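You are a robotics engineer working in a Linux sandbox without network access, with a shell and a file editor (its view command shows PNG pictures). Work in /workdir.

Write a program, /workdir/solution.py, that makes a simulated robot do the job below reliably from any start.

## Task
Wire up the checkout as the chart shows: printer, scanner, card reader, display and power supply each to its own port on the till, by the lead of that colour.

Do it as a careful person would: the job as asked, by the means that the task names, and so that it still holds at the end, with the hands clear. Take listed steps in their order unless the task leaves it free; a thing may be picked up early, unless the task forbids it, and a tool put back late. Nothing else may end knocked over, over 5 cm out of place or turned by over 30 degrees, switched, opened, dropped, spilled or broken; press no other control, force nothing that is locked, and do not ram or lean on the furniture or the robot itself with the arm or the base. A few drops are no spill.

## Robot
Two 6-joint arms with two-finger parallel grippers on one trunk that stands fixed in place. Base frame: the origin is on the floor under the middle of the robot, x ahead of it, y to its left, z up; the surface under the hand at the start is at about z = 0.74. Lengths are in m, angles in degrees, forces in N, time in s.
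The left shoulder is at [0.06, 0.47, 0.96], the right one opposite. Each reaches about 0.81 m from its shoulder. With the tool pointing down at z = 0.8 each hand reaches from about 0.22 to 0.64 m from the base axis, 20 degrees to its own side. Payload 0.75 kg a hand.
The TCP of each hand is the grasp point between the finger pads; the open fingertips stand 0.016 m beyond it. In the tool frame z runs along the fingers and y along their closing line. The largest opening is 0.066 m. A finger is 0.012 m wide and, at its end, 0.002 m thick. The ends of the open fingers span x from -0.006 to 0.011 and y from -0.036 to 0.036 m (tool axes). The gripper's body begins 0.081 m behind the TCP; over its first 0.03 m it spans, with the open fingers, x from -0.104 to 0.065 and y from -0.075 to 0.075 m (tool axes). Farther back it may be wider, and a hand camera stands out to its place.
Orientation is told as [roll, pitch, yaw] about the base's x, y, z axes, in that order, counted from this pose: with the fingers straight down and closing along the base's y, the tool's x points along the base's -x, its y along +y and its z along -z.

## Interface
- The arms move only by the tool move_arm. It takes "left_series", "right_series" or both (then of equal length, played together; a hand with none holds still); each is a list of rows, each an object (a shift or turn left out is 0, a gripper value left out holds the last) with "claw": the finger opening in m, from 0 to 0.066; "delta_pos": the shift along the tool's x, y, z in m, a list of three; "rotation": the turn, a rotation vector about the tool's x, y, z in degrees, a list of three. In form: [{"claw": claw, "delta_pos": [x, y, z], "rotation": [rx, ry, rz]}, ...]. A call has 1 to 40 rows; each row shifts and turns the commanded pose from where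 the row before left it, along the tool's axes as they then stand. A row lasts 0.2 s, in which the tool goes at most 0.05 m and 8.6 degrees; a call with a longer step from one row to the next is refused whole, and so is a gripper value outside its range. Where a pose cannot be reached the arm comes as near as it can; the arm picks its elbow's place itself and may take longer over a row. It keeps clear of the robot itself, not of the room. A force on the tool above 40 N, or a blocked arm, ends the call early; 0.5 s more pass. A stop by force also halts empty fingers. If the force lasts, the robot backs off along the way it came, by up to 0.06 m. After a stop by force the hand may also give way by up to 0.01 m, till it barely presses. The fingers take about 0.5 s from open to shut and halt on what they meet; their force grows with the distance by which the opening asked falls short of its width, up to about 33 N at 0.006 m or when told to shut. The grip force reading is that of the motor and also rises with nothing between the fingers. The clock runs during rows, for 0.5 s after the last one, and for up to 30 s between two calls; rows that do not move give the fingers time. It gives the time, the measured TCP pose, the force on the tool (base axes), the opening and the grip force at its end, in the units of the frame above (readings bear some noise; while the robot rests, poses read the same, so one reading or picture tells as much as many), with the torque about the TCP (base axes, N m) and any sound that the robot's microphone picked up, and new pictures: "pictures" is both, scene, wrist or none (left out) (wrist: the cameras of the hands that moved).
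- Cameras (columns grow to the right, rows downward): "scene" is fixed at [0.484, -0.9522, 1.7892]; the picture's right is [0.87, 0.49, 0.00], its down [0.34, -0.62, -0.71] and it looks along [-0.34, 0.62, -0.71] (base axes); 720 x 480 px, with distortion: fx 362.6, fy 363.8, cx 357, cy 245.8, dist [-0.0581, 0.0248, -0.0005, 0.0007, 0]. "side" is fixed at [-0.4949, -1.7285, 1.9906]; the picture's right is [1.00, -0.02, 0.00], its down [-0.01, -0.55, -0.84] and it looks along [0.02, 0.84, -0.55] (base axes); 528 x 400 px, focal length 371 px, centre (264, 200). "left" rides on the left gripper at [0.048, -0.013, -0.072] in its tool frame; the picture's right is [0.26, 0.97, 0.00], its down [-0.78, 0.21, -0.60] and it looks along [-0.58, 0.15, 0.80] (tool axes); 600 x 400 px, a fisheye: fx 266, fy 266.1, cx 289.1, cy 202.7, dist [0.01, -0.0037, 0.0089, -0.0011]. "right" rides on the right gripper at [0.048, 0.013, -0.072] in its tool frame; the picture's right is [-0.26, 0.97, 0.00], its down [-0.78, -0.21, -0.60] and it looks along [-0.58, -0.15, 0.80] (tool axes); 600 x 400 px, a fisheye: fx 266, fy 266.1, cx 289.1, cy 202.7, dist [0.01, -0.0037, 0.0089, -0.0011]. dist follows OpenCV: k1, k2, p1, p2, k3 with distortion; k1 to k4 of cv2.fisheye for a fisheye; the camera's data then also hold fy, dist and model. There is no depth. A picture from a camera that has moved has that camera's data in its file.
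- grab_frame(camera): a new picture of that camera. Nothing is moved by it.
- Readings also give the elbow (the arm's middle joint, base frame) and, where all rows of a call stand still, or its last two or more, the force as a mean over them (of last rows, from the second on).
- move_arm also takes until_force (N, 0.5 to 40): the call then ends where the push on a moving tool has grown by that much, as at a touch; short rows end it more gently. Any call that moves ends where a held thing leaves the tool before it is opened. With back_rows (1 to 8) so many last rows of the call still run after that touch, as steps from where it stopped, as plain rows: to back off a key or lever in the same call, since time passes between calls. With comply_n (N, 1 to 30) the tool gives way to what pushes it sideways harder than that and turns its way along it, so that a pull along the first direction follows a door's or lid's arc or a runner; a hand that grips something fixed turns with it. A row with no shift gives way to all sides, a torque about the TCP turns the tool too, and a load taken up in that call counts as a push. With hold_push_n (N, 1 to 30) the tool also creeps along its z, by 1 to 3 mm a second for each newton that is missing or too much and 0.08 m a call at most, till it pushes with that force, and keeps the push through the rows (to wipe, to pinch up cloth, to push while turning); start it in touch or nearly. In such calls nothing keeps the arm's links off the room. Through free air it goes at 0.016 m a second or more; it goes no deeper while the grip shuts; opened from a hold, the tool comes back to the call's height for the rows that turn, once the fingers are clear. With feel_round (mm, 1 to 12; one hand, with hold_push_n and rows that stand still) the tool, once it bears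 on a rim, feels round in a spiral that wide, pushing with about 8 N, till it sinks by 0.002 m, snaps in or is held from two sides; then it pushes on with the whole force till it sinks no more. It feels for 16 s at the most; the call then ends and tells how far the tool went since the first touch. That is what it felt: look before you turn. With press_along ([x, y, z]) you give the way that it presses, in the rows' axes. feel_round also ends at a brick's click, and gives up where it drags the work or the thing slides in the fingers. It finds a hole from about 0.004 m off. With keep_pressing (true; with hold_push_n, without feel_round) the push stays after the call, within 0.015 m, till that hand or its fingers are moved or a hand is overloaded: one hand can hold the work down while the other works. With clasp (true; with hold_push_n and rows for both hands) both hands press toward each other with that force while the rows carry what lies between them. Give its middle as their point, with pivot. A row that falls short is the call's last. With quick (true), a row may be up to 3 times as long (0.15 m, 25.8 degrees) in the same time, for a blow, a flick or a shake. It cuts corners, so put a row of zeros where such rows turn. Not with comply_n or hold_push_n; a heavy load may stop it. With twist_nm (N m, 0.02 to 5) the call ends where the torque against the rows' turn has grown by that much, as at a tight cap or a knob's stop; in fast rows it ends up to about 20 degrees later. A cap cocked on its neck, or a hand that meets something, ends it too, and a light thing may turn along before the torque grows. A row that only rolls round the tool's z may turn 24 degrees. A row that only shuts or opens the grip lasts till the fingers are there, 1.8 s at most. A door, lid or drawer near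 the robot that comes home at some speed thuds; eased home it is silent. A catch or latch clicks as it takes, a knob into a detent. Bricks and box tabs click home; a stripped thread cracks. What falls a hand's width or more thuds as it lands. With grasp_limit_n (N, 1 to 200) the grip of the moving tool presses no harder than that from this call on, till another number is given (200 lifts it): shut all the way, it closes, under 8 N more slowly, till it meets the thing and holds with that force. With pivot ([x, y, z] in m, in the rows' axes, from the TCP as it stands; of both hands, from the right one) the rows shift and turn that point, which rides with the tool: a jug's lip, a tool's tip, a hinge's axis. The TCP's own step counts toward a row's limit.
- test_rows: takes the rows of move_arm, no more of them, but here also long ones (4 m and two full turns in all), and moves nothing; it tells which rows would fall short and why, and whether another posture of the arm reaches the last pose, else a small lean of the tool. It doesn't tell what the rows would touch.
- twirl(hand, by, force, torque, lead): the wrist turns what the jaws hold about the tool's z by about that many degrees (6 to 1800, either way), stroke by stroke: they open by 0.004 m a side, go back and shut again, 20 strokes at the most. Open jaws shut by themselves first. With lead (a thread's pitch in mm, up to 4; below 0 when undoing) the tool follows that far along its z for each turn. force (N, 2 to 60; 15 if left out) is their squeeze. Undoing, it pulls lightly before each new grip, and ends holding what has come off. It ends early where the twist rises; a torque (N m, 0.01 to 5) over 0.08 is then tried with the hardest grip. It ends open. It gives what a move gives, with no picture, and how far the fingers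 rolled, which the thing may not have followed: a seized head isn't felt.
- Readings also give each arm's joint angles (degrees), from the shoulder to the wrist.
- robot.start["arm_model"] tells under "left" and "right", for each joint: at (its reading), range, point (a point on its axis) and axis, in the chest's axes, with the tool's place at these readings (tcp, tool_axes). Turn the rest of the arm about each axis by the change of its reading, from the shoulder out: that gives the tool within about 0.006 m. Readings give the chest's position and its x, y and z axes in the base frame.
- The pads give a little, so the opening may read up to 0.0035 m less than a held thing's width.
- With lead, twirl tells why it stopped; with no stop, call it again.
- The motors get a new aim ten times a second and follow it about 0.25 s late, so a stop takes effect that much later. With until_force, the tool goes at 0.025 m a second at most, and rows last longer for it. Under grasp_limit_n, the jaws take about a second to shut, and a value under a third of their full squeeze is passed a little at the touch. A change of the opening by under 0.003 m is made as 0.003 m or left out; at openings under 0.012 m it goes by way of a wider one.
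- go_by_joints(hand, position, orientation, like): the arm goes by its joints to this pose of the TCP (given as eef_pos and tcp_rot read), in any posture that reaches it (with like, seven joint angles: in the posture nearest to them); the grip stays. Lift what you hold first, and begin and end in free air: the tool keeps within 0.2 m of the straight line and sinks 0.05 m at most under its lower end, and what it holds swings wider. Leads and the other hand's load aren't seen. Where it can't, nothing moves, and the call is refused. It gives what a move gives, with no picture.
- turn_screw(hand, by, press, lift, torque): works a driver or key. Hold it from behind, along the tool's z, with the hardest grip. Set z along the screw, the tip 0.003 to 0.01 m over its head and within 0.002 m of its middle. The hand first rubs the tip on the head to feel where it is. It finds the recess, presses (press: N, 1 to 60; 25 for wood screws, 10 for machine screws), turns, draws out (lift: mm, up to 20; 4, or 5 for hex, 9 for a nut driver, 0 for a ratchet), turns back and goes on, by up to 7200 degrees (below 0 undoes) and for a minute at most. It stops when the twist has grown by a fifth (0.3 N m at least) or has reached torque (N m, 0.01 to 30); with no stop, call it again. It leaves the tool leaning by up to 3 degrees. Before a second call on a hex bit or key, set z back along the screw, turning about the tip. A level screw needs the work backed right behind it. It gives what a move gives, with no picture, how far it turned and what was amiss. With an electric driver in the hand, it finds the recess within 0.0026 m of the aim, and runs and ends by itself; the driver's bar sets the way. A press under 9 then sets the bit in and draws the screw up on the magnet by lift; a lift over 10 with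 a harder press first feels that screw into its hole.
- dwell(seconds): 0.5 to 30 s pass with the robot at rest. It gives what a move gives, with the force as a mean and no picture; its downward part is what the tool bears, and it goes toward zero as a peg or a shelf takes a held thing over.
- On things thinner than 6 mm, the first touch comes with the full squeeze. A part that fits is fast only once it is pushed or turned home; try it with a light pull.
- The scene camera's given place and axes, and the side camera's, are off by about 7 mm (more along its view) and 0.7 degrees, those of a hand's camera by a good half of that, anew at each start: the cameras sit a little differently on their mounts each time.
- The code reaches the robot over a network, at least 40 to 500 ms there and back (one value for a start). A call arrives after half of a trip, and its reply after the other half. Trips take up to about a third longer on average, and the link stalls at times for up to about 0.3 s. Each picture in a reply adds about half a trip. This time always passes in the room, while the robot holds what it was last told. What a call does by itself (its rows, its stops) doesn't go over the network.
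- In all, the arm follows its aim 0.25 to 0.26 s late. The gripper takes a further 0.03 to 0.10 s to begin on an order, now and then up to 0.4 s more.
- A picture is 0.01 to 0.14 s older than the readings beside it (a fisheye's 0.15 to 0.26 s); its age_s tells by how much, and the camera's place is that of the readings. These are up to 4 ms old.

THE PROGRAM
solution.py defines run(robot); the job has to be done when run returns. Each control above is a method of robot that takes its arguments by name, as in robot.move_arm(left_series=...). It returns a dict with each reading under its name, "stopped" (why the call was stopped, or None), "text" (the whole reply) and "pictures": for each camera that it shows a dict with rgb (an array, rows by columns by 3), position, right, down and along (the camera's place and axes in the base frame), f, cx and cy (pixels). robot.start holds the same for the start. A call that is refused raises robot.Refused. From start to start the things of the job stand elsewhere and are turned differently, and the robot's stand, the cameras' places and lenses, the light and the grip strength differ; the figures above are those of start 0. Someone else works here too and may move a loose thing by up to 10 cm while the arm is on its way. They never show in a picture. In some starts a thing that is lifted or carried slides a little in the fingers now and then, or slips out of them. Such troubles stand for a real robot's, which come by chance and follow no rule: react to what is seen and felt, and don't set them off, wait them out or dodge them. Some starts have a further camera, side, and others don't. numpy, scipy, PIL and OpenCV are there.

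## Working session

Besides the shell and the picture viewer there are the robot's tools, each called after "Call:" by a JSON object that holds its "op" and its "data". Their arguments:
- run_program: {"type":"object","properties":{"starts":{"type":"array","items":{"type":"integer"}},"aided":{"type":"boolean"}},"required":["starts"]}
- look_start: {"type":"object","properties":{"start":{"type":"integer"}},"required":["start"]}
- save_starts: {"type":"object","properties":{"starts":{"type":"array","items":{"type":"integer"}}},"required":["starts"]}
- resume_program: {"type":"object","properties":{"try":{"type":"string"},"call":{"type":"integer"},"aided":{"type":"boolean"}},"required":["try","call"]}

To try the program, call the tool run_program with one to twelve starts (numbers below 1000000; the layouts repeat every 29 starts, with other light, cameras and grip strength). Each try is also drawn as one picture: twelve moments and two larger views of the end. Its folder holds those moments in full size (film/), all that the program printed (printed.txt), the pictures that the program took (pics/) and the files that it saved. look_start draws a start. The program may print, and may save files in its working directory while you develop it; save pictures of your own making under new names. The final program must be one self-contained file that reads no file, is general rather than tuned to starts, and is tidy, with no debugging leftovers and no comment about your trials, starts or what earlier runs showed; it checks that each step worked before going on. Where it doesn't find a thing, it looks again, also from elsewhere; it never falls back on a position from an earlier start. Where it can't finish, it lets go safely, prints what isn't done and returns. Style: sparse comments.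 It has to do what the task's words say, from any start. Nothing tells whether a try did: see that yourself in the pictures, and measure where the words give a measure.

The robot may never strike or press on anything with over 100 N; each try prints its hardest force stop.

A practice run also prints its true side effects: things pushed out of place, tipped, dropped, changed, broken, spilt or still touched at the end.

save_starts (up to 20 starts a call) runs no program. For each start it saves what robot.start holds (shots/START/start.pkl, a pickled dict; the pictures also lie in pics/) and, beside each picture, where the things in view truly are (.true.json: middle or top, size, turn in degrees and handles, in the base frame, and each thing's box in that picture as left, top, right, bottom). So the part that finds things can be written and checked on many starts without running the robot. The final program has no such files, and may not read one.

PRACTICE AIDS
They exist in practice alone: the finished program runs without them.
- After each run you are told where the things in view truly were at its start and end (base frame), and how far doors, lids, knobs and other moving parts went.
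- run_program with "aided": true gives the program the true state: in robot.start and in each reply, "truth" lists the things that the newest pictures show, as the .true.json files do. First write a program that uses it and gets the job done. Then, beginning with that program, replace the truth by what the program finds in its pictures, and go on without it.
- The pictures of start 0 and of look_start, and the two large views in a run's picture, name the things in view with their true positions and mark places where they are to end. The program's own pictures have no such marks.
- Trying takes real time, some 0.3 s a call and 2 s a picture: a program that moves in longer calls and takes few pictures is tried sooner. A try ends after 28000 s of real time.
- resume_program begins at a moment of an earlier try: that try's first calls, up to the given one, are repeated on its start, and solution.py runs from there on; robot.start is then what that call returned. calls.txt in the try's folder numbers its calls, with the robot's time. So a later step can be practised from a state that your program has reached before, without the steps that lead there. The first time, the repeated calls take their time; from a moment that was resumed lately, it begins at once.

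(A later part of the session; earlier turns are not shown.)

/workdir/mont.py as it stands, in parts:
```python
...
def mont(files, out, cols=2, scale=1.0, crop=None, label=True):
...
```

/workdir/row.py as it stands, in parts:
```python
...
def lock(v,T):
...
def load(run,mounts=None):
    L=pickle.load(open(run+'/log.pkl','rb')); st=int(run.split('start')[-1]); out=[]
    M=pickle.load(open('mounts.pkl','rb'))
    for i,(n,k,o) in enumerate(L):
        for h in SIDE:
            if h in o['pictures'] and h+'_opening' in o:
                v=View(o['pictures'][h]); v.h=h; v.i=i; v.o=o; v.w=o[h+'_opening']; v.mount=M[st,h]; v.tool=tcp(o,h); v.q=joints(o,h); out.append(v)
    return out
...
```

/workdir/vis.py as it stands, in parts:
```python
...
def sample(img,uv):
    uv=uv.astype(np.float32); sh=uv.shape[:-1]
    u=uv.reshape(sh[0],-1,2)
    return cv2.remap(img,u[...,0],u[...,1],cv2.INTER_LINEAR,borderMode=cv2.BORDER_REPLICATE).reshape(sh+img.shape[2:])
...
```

```bash
cd /workdir; ls -la; wc -l *.py
```

```text
total 80
drwxr-xr-x  7 agent agent 4096 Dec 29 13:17 .
drwxr-xr-x 22 root  root  4096 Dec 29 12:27 ..
-rw-r--r--  1 agent agent 1746 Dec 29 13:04 base.py
-rw-r--r--  1 agent agent 3626 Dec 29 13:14 cal_finger.py
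-rw-r--r--  1 agent agent 2289 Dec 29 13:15 cal_mask.py
-rw-r--r--  1 agent agent 1447 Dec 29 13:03 geo.py
-rw-r--r--  1 agent agent 1501 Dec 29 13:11 kin.py
-rw-r--r--  1 agent agent  835 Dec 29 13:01 mont.py
-rw-r--r--  1 agent agent 4117 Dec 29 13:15 mounts.pkl
drwxr-xr-x  2 agent agent 4096 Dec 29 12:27 pics
-rw-r--r--  1 agent agent 4533 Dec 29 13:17 row.py
drwxr-xr-x 16 agent agent 4096 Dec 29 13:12 runs
drwxr-xr-x 31 agent agent 4096 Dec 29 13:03 shots
-rw-r--r--  1 agent agent 2663 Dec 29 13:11 solution.py
drwxr-xr-x  3 agent agent 4096 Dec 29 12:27 start0
drwxr-xr-x  2 agent agent 4096 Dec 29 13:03 v
-rw-r--r--  1 agent agent 2303 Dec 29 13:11 vis.py
   33 base.py
   69 cal_finger.py
   51 cal_mask.py
   25 geo.py
   24 kin.py
   16 mont.py
   74 row.py
   55 solution.py
   41 vis.py
  388 total
```

```bash
cd /workdir; cat vis.py; echo ------; cat kin.py; echo ------; cat row.py
```

```text
import numpy as np, cv2, pickle
from scipy.spatial.transform import Rotation as Rot
R0=np.diag([-1.,1.,-1.])
def rot(r,p,y): return Rot.from_euler('xyz',[r,p,y],degrees=True).as_matrix()@R0
def frame(R,p):
    T=np.eye(4); T[:3,:3]=R; T[:3,3]=p; return T
def twist(v): return frame(cv2.Rodrigues(np.array(v[3:6],float))[0],v[:3])
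def untwist(T): return np.r_[T[:3,3],cv2.Rodrigues(T[:3,:3].copy())[0].ravel()]
def inv(T): return frame(T[:3,:3].T,-T[:3,:3].T@T[:3,3])
def app(T,P): return np.asarray(P)@T[:3,:3].T+T[:3,3]
class View:
    def __init__(s,p):
        s.p=p; s.rgb=p['rgb']; s.f=np.array([p['f'],p['fy']]); s.c=np.array([p['cx'],p['cy']]); s.k=p['dist']
        U,_,V=np.linalg.svd(np.array([p['right'],p['down'],p['along']]).T)
        s.read=frame(U@V,p['position'])
        s.gray=cv2.GaussianBlur(s.rgb.astype(np.float32).mean(2),(0,0),0.7)
    def px(s,q):
        r=np.hypot(q[...,0],q[...,1])+1e-12; th=np.arctan2(r,q[...,2]); t2=th*th; d=s.k
        return q[...,:2]*(th*(1+t2*(d[0]+t2*(d[1]+t2*(d[2]+t2*d[3]))))/r)[...,None]*s.f+s.c
    def inside(s,uv,m=3):
        return (uv[...,0]>m)&(uv[...,0]<599-m)&(uv[...,1]>m)&(uv[...,1]<399-m)&(np.linalg.norm(uv-s.c,axis=-1)<290)
def sample(img,uv):
    uv=uv.astype(np.float32); sh=uv.shape[:-1]
    u=uv.reshape(sh[0],-1,2)
    return cv2.remap(img,u[...,0],u[...,1],cv2.INTER_LINEAR,borderMode=cv2.BORDER_REPLICATE).reshape(sh+img.shape[2:])
def normals(v,P,D,N):
    uv=v.px(P); t=v.px(P+1e-4*D)-uv; t/=np.linalg.norm(t,axis=1,keepdims=True)+1e-12
    n=np.stack([t[:,1],-t[:,0]],1); n*=np.sign(np.sum(n*(v.px(P+1e-4*N)-uv),1))[:,None]
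    return uv,t,n
def search(img,uv,t,n,sign,reach,along=2):
    o=np.arange(-reach-1,reach+1.01,0.5); a=np.arange(-along,along+.1)
    pr=sample(img,uv[:,None,None]+o[None,:,None,None]*n[:,None,None]+a[None,None,:,None]*t[:,None,None]).mean(2)
    g=(pr[:,2:]-pr[:,:-2]); o=o[1:-1]
    g=np.where(sign[:,None]==0,np.abs(g),g*sign[:,None])
    k=np.argmax((g*np.exp(-0.5*(o/reach)**2))[:,1:-1],1)+1; i=np.arange(len(uv))
    for _ in range(2):
        k=np.clip(k+(g[i,k+1]>g[i,k])-1*((g[i,k-1]>g[i,k])&~(g[i,k+1]>g[i,k])),1,len(o)-2)
    a,b,c=g[i,k-1],g[i,k],g[i,k+1]
    ok=(b>=a)&(b>=c)
    d=o[k]+0.5*np.clip(0.5*(a-c)/np.minimum(a-2*b+c,-1e-6),-1,1)
    return d,np.where(ok,b,0),pr.mean(1)
------
from vis import *
def rz(a): c,s=np.cos(a),np.sin(a); return np.array([[c,-s,0],[s,c,0],[0,0,1.]])
def ry(a): c,s=np.cos(a),np.sin(a); return np.array([[c,0,s],[0,1.,0],[-s,0,c]])
def rx(a): c,s=np.cos(a),np.sin(a); return np.array([[1.,0,0],[0,c,-s],[0,s,c]])
SIDE={'left':1,'right':-1}
UPPER=np.array([0.0596,0,0.3]); FORE=0.3; HAND=0.1998
LIM=np.radians([[-175,175],[-104,70],[2,178],[-175,175],[-105,126],[-175,175]])
def chain(h,q):
    s=-SIDE[h]; p0=np.array([0.06,0.47*SIDE[h],0.96])
    R1=rz(s*q[0]); R2=R1@ry(q[1]); p2=p0+R2@UPPER; R3=R2@ry(q[2]); p4=p2+R3[:,2]*FORE
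    R4=R3@rz(s*q[3]); R5=R4@ry(q[4]); R6=R5@rz(s*q[5])
    return frame(R6,p4+R6[:,2]*HAND),np.array([p0,p0,p2,p4,p4,p4]),np.array([[0,0,s],R1[:,1],R1[:,1],s*R3[:,2],R4[:,1],s*R5[:,2]])
def fk(h,q): return chain(h,q)[0]
def ik(h,T,flip=False):
    s=-SIDE[h]; w=T[:3,3]-T[:3,2]*HAND-[0.06,0.47*SIDE[h],0.96]
    a=np.linalg.norm(UPPER); b=np.arctan2(UPPER[0],UPPER[2]); d=np.linalg.norm(w)
    c=(d*d-a*a-FORE**2)/(2*a*FORE)
    if abs(c)>1: return None
    e=np.arccos(c); az=np.arctan2(w[1],w[0])
    q2=np.arctan2(np.hypot(w[0],w[1]),w[2])-np.arctan2(FORE*np.sin(e),a+FORE*np.cos(e))-b; q3=e+b
    M=(rz(az)@ry(q2+q3)).T@T[:3,:3]; f=-1 if flip else 1
    return np.array([s*az,q2,q3,s*np.arctan2(f*M[1,2],f*M[0,2]),f*np.arccos(np.clip(M[2,2],-1,1)),s*np.arctan2(f*M[2,1],-f*M[2,0])])
def joints(o,h): return np.radians(np.delete(o[h+'_joint angles'],2))
def tcp(o,h): return frame(rot(*o[h+'_tcp_rot']),o[h+'_eef_pos'])
------
from kin import *
from scipy.spatial import ConvexHull
from scipy.optimize import least_squares
from itertools import combinations
BLADE=[(-0.65,0,15.3),(9,0,15.3),(8.6,1.5,16),(-0.65,1.5,15.3),(-26.1,7,-54),(18,21.8,-30),(18,5,-30),(-24,27,-54),(15,7,-54)]
KNUCKLE=[(x,y,z) for y in (8,29) for x,z in ((18,-32),(25,-39),(27,-50),(19,-90),(-24,-90),(-24,-52))]
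HULLS=[ConvexHull(np.array(p)/1000).equations for p in (BLADE,KNUCKLE)]
def hits(E,o,d,margin=0):
    dn=d@E[:,:3].T; t=-(E[:,:3]@o+E[:,3]-margin)/np.where(np.abs(dn)<1e-12,1e-12,dn)
    return np.maximum(np.where(dn<0,t,0).max(-1),0)<np.minimum(np.where(dn>0,t,9).min(-1),1)
def hidden(mount,w,Pc,margin=0.0008):
    d=Pc@mount[:3,:3].T; m=np.zeros(Pc.shape[:-1],bool)
    for E in HULLS:
        for s in (1,-1): m|=hits(E,mount[:3,3]*[1,s,1]-[0,w/2,0],d*[1,s,1],margin)
    return m
def unpx(v,uv):
    xy=(uv-v.c)/v.f; r=np.linalg.norm(xy,axis=-1,keepdims=True)+1e-12; th=r; d=v.k
    for _ in range(6):
        t2=th*th; th=r/(1+t2*(d[0]+t2*(d[1]+t2*(d[2]+t2*d[3]))))
    return np.concatenate([np.sin(th)*xy/r,np.cos(th)],-1)
SY=np.array([0.335,0.19,0.09,0.045,0,-0.045,-0.09,-0.184,-0.289,-0.384]); SZ=0.038
def plate_peaks(v,T,x0=0.49):
    res=0.001; y0=T[1,3]+0.3
    Y,Z=np.meshgrid(y0-np.arange(600)*res,0.86-np.arange(170)*res)
    P=np.stack([np.full_like(Y,x0),Y,Z],-1); Pc=app(inv(T),P); uv=v.px(Pc)
    im=np.log(sample(v.gray,uv)+8); ok=v.inside(uv)&~hidden(v.mount,v.w,Pc)
    best=np.full(im.shape,-1.,np.float32)
    for s in (0.75,0.85,0.95,1.07,1.2,1.35):
        a,b=int(21*s),int(15*s); y,z=np.meshgrid(np.arange(-a,a+1)/s,np.arange(-b,b+1)/s)
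        t=((np.abs(y)<15)&(np.abs(z)<10)).astype(np.float32)-0.7*((np.abs(y)<5.5)&(np.abs(z)<2.8))
        c=cv2.matchTemplate(cv2.copyMakeBorder(im,b,b,a,a,cv2.BORDER_REPLICATE),cv2.GaussianBlur(t.astype(np.float32),(0,0),1),cv2.TM_CCOEFF_NORMED)
        best=np.maximum(best,c)
    best[cv2.erode(ok.astype(np.uint8),np.ones((15,25)))==0]=-1
    i,j=np.nonzero((best==cv2.dilate(best,np.ones((15,25))))&(best>0.5))
    k=np.argsort(-best[i,j])[:14]
    return P[i[k],j[k],1:],uv[i[k],j[k]],best[i[k],j[k]]
def lock(v,T):
    yz,uv,sc=plate_peaks(v,T); best=(0,None); dark=[1,2,3,4,5,6,7,9]
    for tri in combinations(np.argsort(-yz[:,0]),3):
        y,z=yz[list(tri)].T; ln=np.polyfit(y,z,1)
        if abs(ln[0])>0.2 or np.abs(np.polyval(ln,y)-z).max()>0.002 or np.abs(np.diff(y)).max()>0.075: continue
        for a in (2,3,4):
            pairs=dict(zip(range(a,a+3),tri))
            for grow in (1,2,3):
                ks=list(pairs); s=SY[ks]; q=yz[[pairs[k] for k in ks]]
                A=np.vstack([np.c_[s,np.ones(len(s)),-s*(q[:,0]-T[1,3])],[0,0,0.0015]]); h=np.linalg.lstsq(A,np.r_[q[:,0]-T[1,3],0],rcond=None)[0]
                py=(h[0]*SY+h[1])/(1+h[2]*SY)+T[1,3]; pz=np.polyval(np.polyfit(q[:,0],q[:,1],1),py)
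                for k in dark:
                    gap=np.abs(s-SY[k]).min(); d=np.hypot(yz[:,0]-py[k],(yz[:,1]-pz[k])*1.5)
                    if k not in pairs and gap<0.05*grow+0.01 and d.min()<0.003+0.1*gap: pairs[k]=d.argmin()
            score=sc[list(pairs.values())].sum()
            if score>best[0]: best=(score,pairs)
    if best[1] is None or len(best[1])<5: return None
    ks=list(best[1]); U=uv[[best[1][k] for k in ks]]; P=np.c_[np.zeros(len(ks)),SY[ks],np.full(len(ks),SZ)]
    def cam(x): return frame(Rot.from_rotvec(x[3:]).as_matrix()@T[:3,:3],x[:3])
    x0=np.r_[T[:3,3]-[0.49,yz[best[1][ks[0]],0]-SY[ks[0]],0.74],0,0,0]
    r=least_squares(lambda x:np.r_[(v.px(app(inv(cam(x)),P))-U).ravel(),(x-x0)/[.05,.1,.008,.07,.06,.08]],x0)
    return cam(r.x),ks,np.abs(r.fun[:-6]).max()
def load(run,mounts=None):
    L=pickle.load(open(run+'/log.pkl','rb')); st=int(run.split('start')[-1]); out=[]
    M=pickle.load(open('mounts.pkl','rb'))
    for i,(n,k,o) in enumerate(L):
        for h in SIDE:
            if h in o['pictures'] and h+'_opening' in o:
                v=View(o['pictures'][h]); v.h=h; v.i=i; v.o=o; v.w=o[h+'_opening']; v.mount=M[st,h]; v.tool=tcp(o,h); v.q=joints(o,h); out.append(v)
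    return out
if __name__=='__main__':
    np.set_printoptions(precision=1,suppress=True,linewidth=200)
    for st in range(29,41):
        for v in load(f'runs/005_start{st}'):
            if v.i in (7,21):
                T=v.tool@v.mount; r=lock(v,T)
                if r is None: print(st,v.i,None); continue
                print(st,v.i,r[1],round(r[2],1),(T[:3,3]-r[0][:3,3])*1000,np.degrees(Rot.from_matrix(r[0][:3,:3]@T[:3,:3].T).as_rotvec()))
```

```bash
cd /workdir; cat cal_finger.py; echo ------; cat base.py; echo ------; cat solution.py; echo -----; cat mont.py geo.py
```

```text
from kin import *
from scipy.optimize import least_squares
np.set_printoptions(precision=2,suppress=True,linewidth=200)
def nominal(h):
    s=-SIDE[h]
    M=np.array([[-0.2567*s,0.9665,0],[-0.7760,-0.2062*s,-0.596],[-0.5761,-0.1529*s,0.803]]).T
    U,_,V=np.linalg.svd(M); return frame(U@V,[0.0482,0.0129*s,-0.0728])
data=[]
for st in range(29,41):
    L=pickle.load(open(f'runs/005_start{st}/log.pkl','rb'))
    for h,ii in (('left',(1,4)),('right',(2,18))):
        data.append((st,h,[(View(L[i][2]['pictures'][h]),L[i][2][h+'_opening']) for i in ii]))
shape=np.array([0.5,0,17, 9.8,0,17.5, -21,5.7, 9.8,1.0, 24,22])
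def pts(sh,w):
    sh=sh/1000
    A=sh[0:3];B=sh[3:6];C=np.r_[sh[6:8],-0.054];B2=np.r_[sh[8:10],0.0175];D=np.r_[sh[10:12],-0.03]
    P=[];T=[];N=[]
    for s in (1,-1):
        for a,b,lo,hi,n,out in ((A,C,0.03,0.9,24,(-1,-1,0)),(A,B,0.2,0.8,5,(0,-1,1)),(B2,D,0.04,0.6,16,(1,1,1))):
            m=np.array([1,s,1]); u=np.linspace(lo,hi,n)[:,None]
            P.append((a+(b-a)*u+[0,w/2,0])*m); T.append(np.tile((b-a)/np.linalg.norm(b-a)*m,(n,1))); N.append(np.tile(np.array(out)*m,(n,1)))
    return np.vstack(P),np.vstack(T),np.vstack(N)
X=np.zeros((len(data),6)); SC=np.array([1e-3]*3+[np.pi/180]*3)
def cam(h,x): return inv(nominal(h)@twist(x*SC))
def meas(k,reach):
    st,h,vs=data[k]; out=[]
    for v,w in vs:
        P,D,N=pts(shape,w); T=cam(h,X[k]); uv,t,n=normals(v,app(T,P),D@T[:3,:3].T,N@T[:3,:3].T)
        d,g,_=search(v.gray,uv,t,n,np.ones(len(uv)),reach)
        ok=(g>8)&v.inside(uv)
        if w<0.03: ok[:29]=False
        out.append((uv+d[:,None]*n,n,ok))
    return out
def res(k,sh,x,m,bleed=0):
    st,h,vs=data[k]
    return np.concatenate([(np.sum((v.px(app(cam(h,x),pts(sh,w)[0]))-uv)*n,1)-bleed)[ok] for (v,w),(uv,n,ok) in zip(vs,m)])
SP=np.array([2.5,2.5,3,.3,.3,.3])
for it,reach in enumerate((30,20,12,8,5,4,3,3,3)):
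    M=[meas(k,reach) for k in range(len(data))]; fs=max(reach/10,0.3)
    for k in range(len(data)):
        X[k]=least_squares(lambda x:np.r_[res(k,shape,x,M[k])/fs,x/SP],X[k],loss='cauchy').x
    if it>=1:
        n=len(shape)
        def f(z):
            Z=z[n:].reshape(-1,6)
            return np.concatenate([res(k,z[:n],Z[k],M[k])/fs for k in range(len(data))]+[(Z/SP).ravel(),(z[:n]-shape)/3])
        from scipy.sparse import lil_matrix
        ls=[len(res(k,shape,X[k],M[k])) for k in range(len(data))]; S=lil_matrix((sum(ls)+X.size+n,n+X.size)); r=0
        for k,l in enumerate(ls): S[r:r+l,:n]=1; S[r:r+l,n+6*k:n+6*k+6]=1; r+=l
        for j in range(X.size): S[r+j,n+j]=1
        for j in range(n): S[r+X.size+j,j]=1
        from scipy.optimize._numdiff import approx_derivative
        z=np.r_[shape,X.ravel()]
        for _ in range(3):
            r0=f(z); J=approx_derivative(f,z,method='2-point',abs_step=1e-4,sparsity=S).toarray(); w=1/(1+r0**2); w[sum(ls):]=1
            z=z-np.linalg.solve(J.T@(J*w[:,None]),J.T@(w*r0))
        shape=z[:n]; X=z[n:].reshape(-1,6)
    print(reach,shape,np.median(np.abs(np.concatenate([res(k,shape,X[k],M[k]) for k in range(len(data))]))))
for k in range(len(data)): print(data[k][:2],X[k],np.median(np.abs(res(k,shape,X[k],M[k]))).round(2),len(res(k,shape,X[k],M[k])))
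print(X.mean(0),X.std(0))
pickle.dump({d[:2]:inv(cam(d[1],x)) for d,x in zip(data,X)},open('mounts.pkl','wb'))
from mont import mont
ims=[]
for k in (0,1):
  for v,w in data[k][2]:
    im=cv2.resize(v.rgb[...,::-1],None,fx=1.5,fy=1.5)
    for u in v.px(app(cam(data[k][1],X[k]),pts(shape,w)[0])): cv2.circle(im,tuple(np.round((u+.5)*1.5-.5).astype(int).tolist()),1,(0,255,0),-1)
    ims.append(im[::-1,::-1])
mont(ims,'v/a.png',2,1)
------
import numpy as np, cv2, pickle
from scipy.spatial.transform import Rotation as Rot
R0=np.diag([-1.,1.,-1.])
def rot(r,p,y): return Rot.from_euler('xyz',[r,p,y],degrees=True).as_matrix()@R0
def rpy(R): return Rot.from_matrix(R@R0).as_euler('xyz',degrees=True)
class Bot:
    def __init__(s,robot):
        s.r=robot; s.last=robot.start; s.log=[('start',{},robot.start)]
        s.cmd={h:s.pose(h) for h in ('left','right')}
    def pose(s,h): return np.array(s.last[h+'_eef_pos']),rot(*s.last[h+'_tcp_rot'])
    def call(s,name,**k):
        o=getattr(s.r,name)(**k); s.log.append((name,k,o))
        if 'left_eef_pos' in o: s.last=o
        return o
    def rows(s,p0,Ra,p1,Rb,step=0.03,ang=7,claw=None,n=None):
        rv=Rot.from_matrix(Ra.T@Rb).as_rotvec()
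        n=n or max(1,int(np.ceil(max(np.linalg.norm(p1-p0)/step,np.degrees(np.linalg.norm(rv))/ang))))
        out=[]
        for i in range(n):
            Ri=Ra@Rot.from_rotvec(rv*i/n).as_matrix()
            r={'delta_pos':(Ri.T@(p1-p0)/n).tolist(),'rotation':np.degrees(rv/n).tolist()}
            if claw is not None: r['claw']=claw
            out.append(r)
        return out
    def move(s,h,p,R,claw=None,step=0.03,hold=0,frm='cmd',**k):
        p0,Ra=s.cmd[h] if frm=='cmd' else s.pose(h)
        rows=s.rows(p0,Ra,np.array(p,float),R,step=step,claw=claw)+[{}]*hold
        o=s.call('move_arm',**{h+'_series':rows},**k)
        s.cmd[h]=(np.array(p,float),R)
        q,Rq=s.pose(h)
        print(len(s.log)-1,h,'to',np.round(p,4),np.round(rpy(R),1),'err mm',np.round((q-p)*1000,1),'rot',np.round(np.degrees(Rot.from_matrix(Rq@R.T).as_rotvec()),1),'F',o[h+'_wrist_force'],o['stopped'],'t',o['time_s'])
        return o
    def save(s): pickle.dump(s.log,open('log.pkl','wb'))
------
import numpy as np, cv2, pickle
from scipy.spatial.transform import Rotation as Rot
R0=np.diag([-1.,1.,-1.])
def rot(r,p,y): return Rot.from_euler('xyz',[r,p,y],degrees=True).as_matrix()@R0
def rpy(R): return Rot.from_matrix(R@R0).as_euler('xyz',degrees=True)
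class Bot:
    def __init__(s,robot):
        s.r=robot; s.last=robot.start; s.log=[('start',{},robot.start)]
        s.cmd={h:s.pose(h) for h in ('left','right')}
    def pose(s,h): return np.array(s.last[h+'_eef_pos']),rot(*s.last[h+'_tcp_rot'])
    def call(s,name,**k):
        o=getattr(s.r,name)(**k); s.log.append((name,k,o))
        if 'left_eef_pos' in o: s.last=o
        return o
    def rows(s,p0,Ra,p1,Rb,step=0.03,ang=7,claw=None,n=None):
        rv=Rot.from_matrix(Ra.T@Rb).as_rotvec()
        n=n or max(1,int(np.ceil(max(np.linalg.norm(p1-p0)/step,np.degrees(np.linalg.norm(rv))/ang))))
        out=[]
        for i in range(n):
            Ri=Ra@Rot.from_rotvec(rv*i/n).as_matrix()
            r={'delta_pos':(Ri.T@(p1-p0)/n).tolist(),'rotation':np.degrees(rv/n).tolist()}
            if claw is not None: r['claw']=claw
            out.append(r)
        return out
    def move(s,h,p,R,claw=None,step=0.03,hold=0,frm='cmd',**k):
        p0,Ra=s.cmd[h] if frm=='cmd' else s.pose(h)
        rows=s.rows(p0,Ra,np.array(p,float),R,step=step,claw=claw)+[{}]*hold
        o=s.call('move_arm',**{h+'_series':rows},**k)
        s.cmd[h]=(np.array(p,float),R)
        q,Rq=s.pose(h)
        print(len(s.log)-1,h,'to',np.round(p,4),np.round(rpy(R),1),'err mm',np.round((q-p)*1000,1),'rot',np.round(np.degrees(Rot.from_matrix(Rq@R.T).as_rotvec()),1),'F',o[h+'_wrist_force'],o['stopped'],'t',o['time_s'])
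        return o
    def save(s): pickle.dump(s.log,open('log.pkl','wb'))
def run(robot):
    b=Bot(robot)
    try:
        for h,s in (('left',1),('right',-1)):
            b.move(h,[0.33,s*0.3,0.96],rot(0,10,0),hold=2,pictures='wrist')
        for h,s in (('left',1),('right',-1)):
            def go(x,y,z,p,yaw,c=None): b.move(h,[x,s*y,z],rot(0,p,s*yaw),hold=2,step=0.045,claw=c,pictures='wrist')
            go(0.33,0.3,0.96,10,0,0.02); b.call('move_arm',**{h+'_series':[{'claw':0.02}]*3},pictures='wrist')
            go(0.37,0.38,0.92,-45,0,0.066)
            go(0.37,0.22,0.92,-45,0)
            go(0.37,0.06,0.92,-45,0)
            go(0.36,0.03,0.83,-25,0)
            go(0.36,0.2,0.83,-25,0)
            go(0.36,0.36,0.83,-25,0)
            go(0.35,0.38,0.88,-25,80)
            go(0.35,0.2,0.88,-25,80)
            go(0.35,0.2,0.93,0,0)
            go(0.35,0.15,0.88,-25,-80)
            go(0.35,0.32,0.88,-25,-80)
            go(0.33,0.35,0.96,0,0)
    finally:
        b.save()
-----
import sys, cv2, numpy as np
def mont(files, out, cols=2, scale=1.0, crop=None, label=True):
    ims=[]
    for f in files:
        im=cv2.imread(f) if isinstance(f,str) else f
        if crop: im=im[crop[1]:crop[3],crop[0]:crop[2]]
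        im=cv2.resize(im,None,fx=scale,fy=scale,interpolation=cv2.INTER_CUBIC if scale>1 else cv2.INTER_AREA)
        if label and isinstance(f,str): cv2.putText(im,'/'.join(f.split('/')[-3:]),(3,12),0,0.4,(0,255,255),1)
        ims.append(im)
    h=max(i.shape[0] for i in ims); w=max(i.shape[1] for i in ims)
    rows=(len(ims)+cols-1)//cols
    M=np.zeros((rows*h,cols*w,3),np.uint8)
    for k,i in enumerate(ims): M[k//cols*h:k//cols*h+i.shape[0],k%cols*w:k%cols*w+i.shape[1]]=i
    cv2.imwrite(out,M)
if __name__=='__main__':
    mont(sys.argv[4:],sys.argv[1],int(sys.argv[2]),float(sys.argv[3]))
import numpy as np, cv2, pickle, json
from scipy.spatial.transform import Rotation as Rot
def cam_R(p): return np.array([p['right'],p['down'],p['along']]).T
def project(p,P,R=None,t=None):
    R=cam_R(p) if R is None else R; t=np.array(p['position']) if t is None else t
    q=(np.asarray(P,float)-t)@R
    f,fy=p['f'],p.get('fy',p['f']); d=p.get('dist',[0]*5)
    if p.get('model')=='fisheye':
        r=np.hypot(q[...,0],q[...,1])+1e-12; th=np.arctan2(r,q[...,2]); t2=th*th
        s=th*(1+t2*(d[0]+t2*(d[1]+t2*(d[2]+t2*d[3]))))/r
        return np.stack([f*q[...,0]*s+p['cx'],fy*q[...,1]*s+p['cy']],-1)
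    x,y=q[...,0]/q[...,2],q[...,1]/q[...,2]; r2=x*x+y*y
    s=1+r2*(d[0]+r2*(d[1]+r2*d[4]))
    return np.stack([f*(x*s+2*d[2]*x*y+d[3]*(r2+2*x*x))+p['cx'],fy*(y*s+d[2]*(r2+2*y*y)+2*d[3]*x*y)+p['cy']],-1)
def rays(p,uv):
    uv=np.asarray(uv,float); f,fy=p['f'],p.get('fy',p['f']); d=p.get('dist',[0]*5)
    x,y=(uv[...,0]-p['cx'])/f,(uv[...,1]-p['cy'])/fy
    r=np.hypot(x,y)+1e-12; th=r.copy()
    for _ in range(8):
        t2=th*th; th=r/(1+t2*(d[0]+t2*(d[1]+t2*(d[2]+t2*d[3]))))
    return np.stack([np.sin(th)*x/r,np.sin(th)*y/r,np.cos(th)],-1)
def top_view(p,z=0.745,x=(0.15,0.8),y=(-0.55,0.6),res=0.001):
    X,Y=np.meshgrid(np.arange(x[1],x[0],-res),np.arange(y[1],y[0],-res),indexing='ij')
    uv=project(p,np.stack([X,Y,np.full_like(X,z)],-1)).astype(np.float32)
    return cv2.remap(p['rgb'],uv[...,0],uv[...,1],cv2.INTER_CUBIC)
```

```bash
cd /workdir; ls runs runs/005_start29 runs/005_start29/pics | head -90; python -c "
from row import *
from mont import mont
V=load('runs/005_start29')
mont([v.rgb[::-1,::-1,::-1] for v in V if v.i in (5,6,7,8,9,10,12,13,14)],'v/a.png',3,1)
"
```

```text
runs:
003_start0
004_start0
005_start29
005_start30
005_start31
005_start32
005_start33
005_start34
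005_start35
005_start36
005_start37
005_start38
005_start39
005_start40

runs/005_start29:
calls.txt
film
film.png
log.pkl
pics
printed.txt
solution.py

runs/005_start29/pics:
000_left.json
000_left.png
000_right.json
000_right.png
000_scene.json
000_scene.png
000_side.json
000_side.png
001_left.json
001_left.png
002_right.json
002_right.png
004_left.json
004_left.png
005_left.json
005_left.png
006_left.json
006_left.png
008_left.json
008_left.png
009_left.json
009_left.png
010_left.json
010_left.png
012_left.json
012_left.png
013_left.json
013_left.png
014_left.json
014_left.png
016_left.json
016_left.png
017_left.json
017_left.png
019_left.json
019_left.png
020_left.json
020_left.png
022_left.json
022_left.png
023_right.json
023_right.png
025_right.json
025_right.png
026_right.json
026_right.png
027_right.json
027_right.png
029_right.json
029_right.png
030_right.json
030_right.png
031_right.json
031_right.png
033_right.json
033_right.png
034_right.json
034_right.png
036_right.json
036_right.png
037_right.json
037_right.png
039_right.json
039_right.png
```

View /workdir/v/a.png

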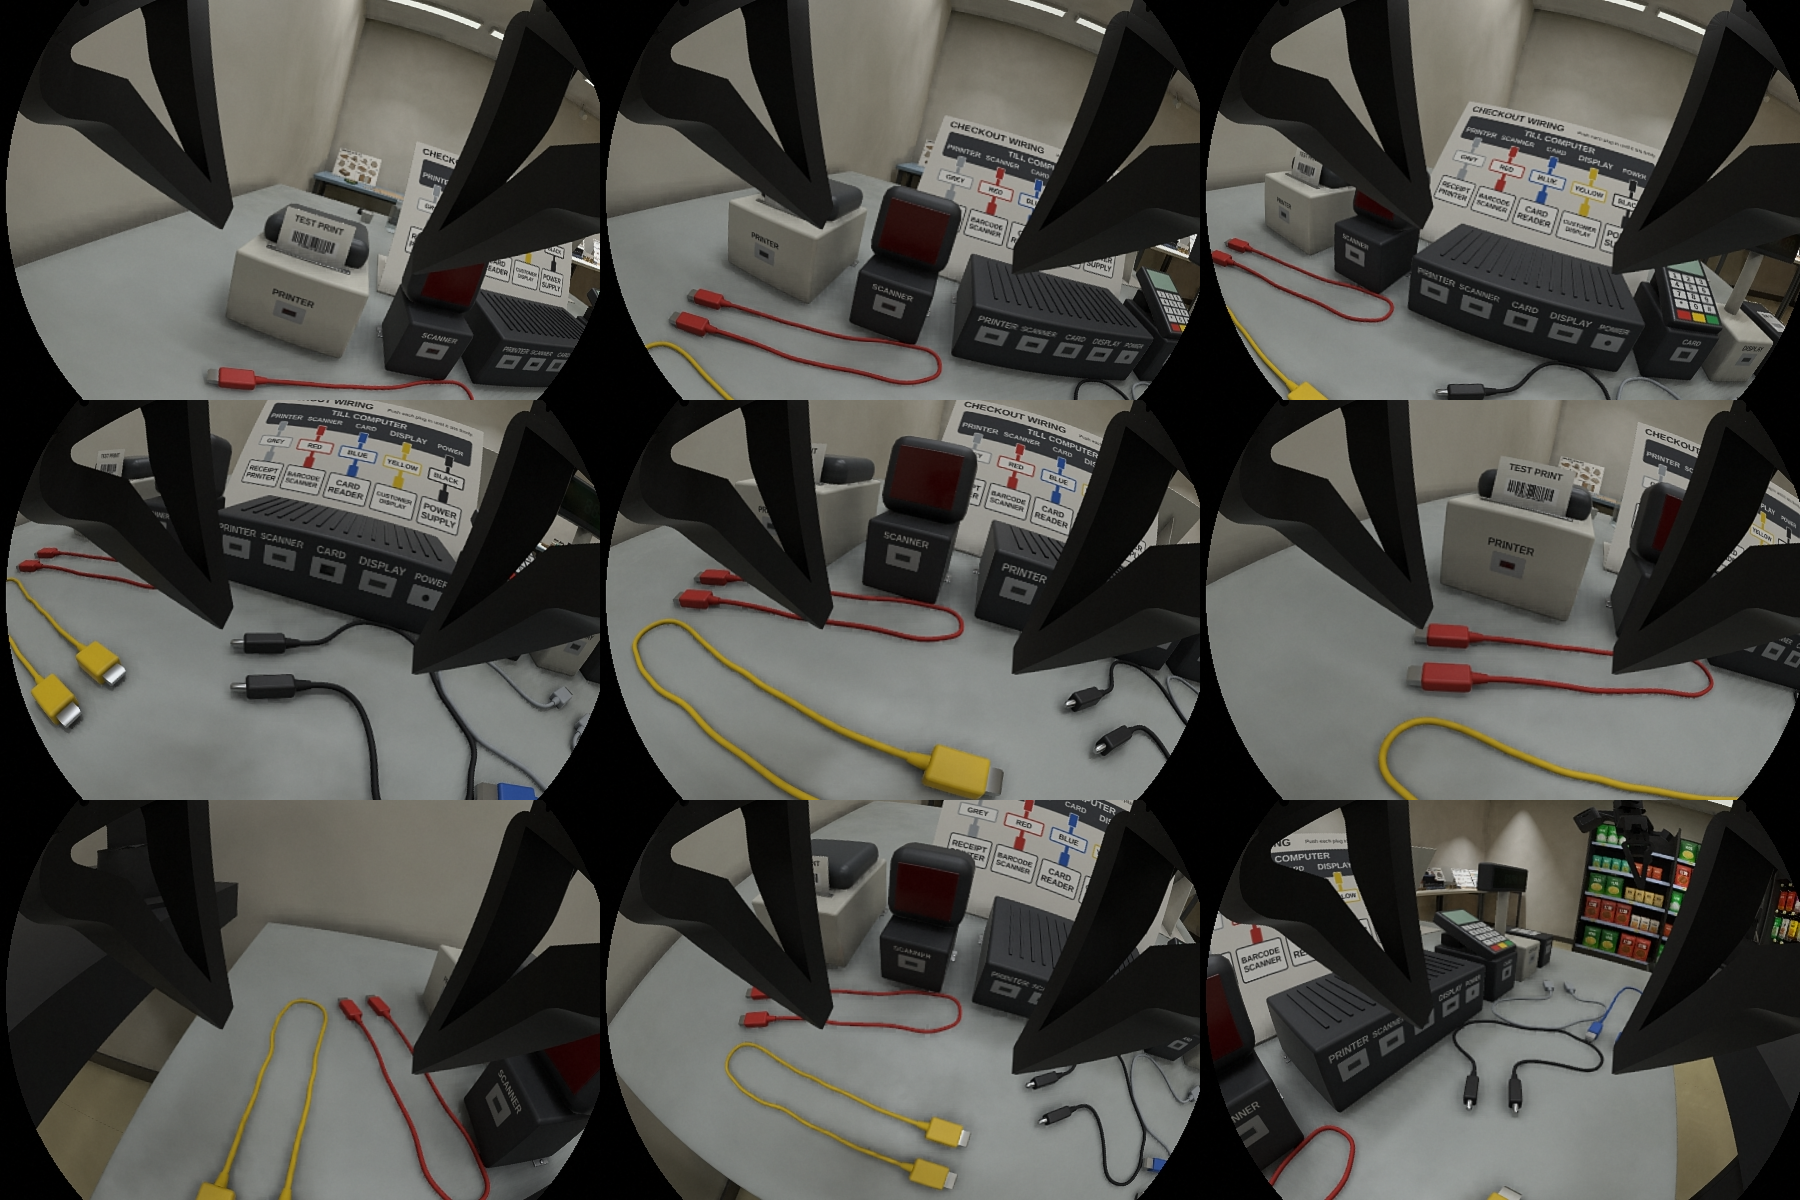

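View /workdir/start0/pics/000_scene.png

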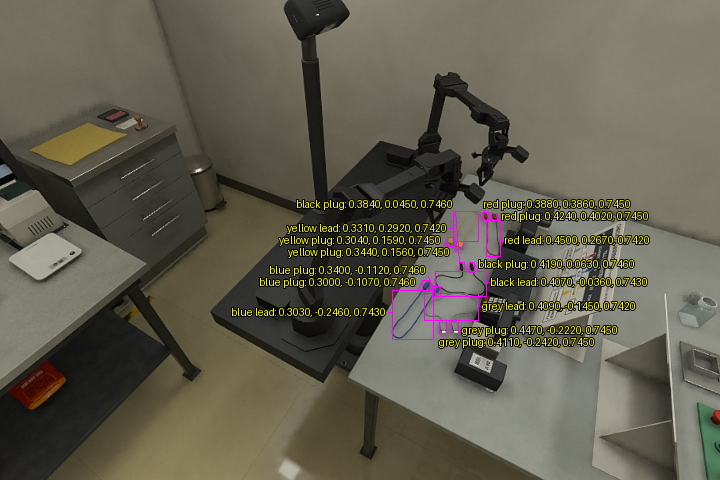

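```bash
cd /workdir; cat > t1.py <<'E'
from row import *
from mont import mont
ims=[]
for st,i in ((29,7),(29,21),(33,7),(33,21)):
    v=[v for v in load(f'runs/005_start{st}') if v.i==i][0]
    T=lock(v,v.tool@v.mount)[0]
    Y,Z=np.meshgrid(0.25-np.arange(1200)*0.0005,0.1-np.arange(240)*0.0005)
    ims.append(sample(v.rgb,v.px(app(inv(T),np.stack([0*Y,Y,Z],-1))))[...,::-1])
mont([cv2.convertScaleAbs(i,alpha=1.8) for i in ims],'v/a.png',1,1.3)
E
python t1.py; python -c "
from row import *
from mont import mont
V=load('runs/005_start29')
mont([v.rgb[::-1,::-1,::-1] for v in V if v.i in (19,20,21,22,23,24,25,27,29)],'v/b.png',3,1)
"
```

```text
(no output)
```

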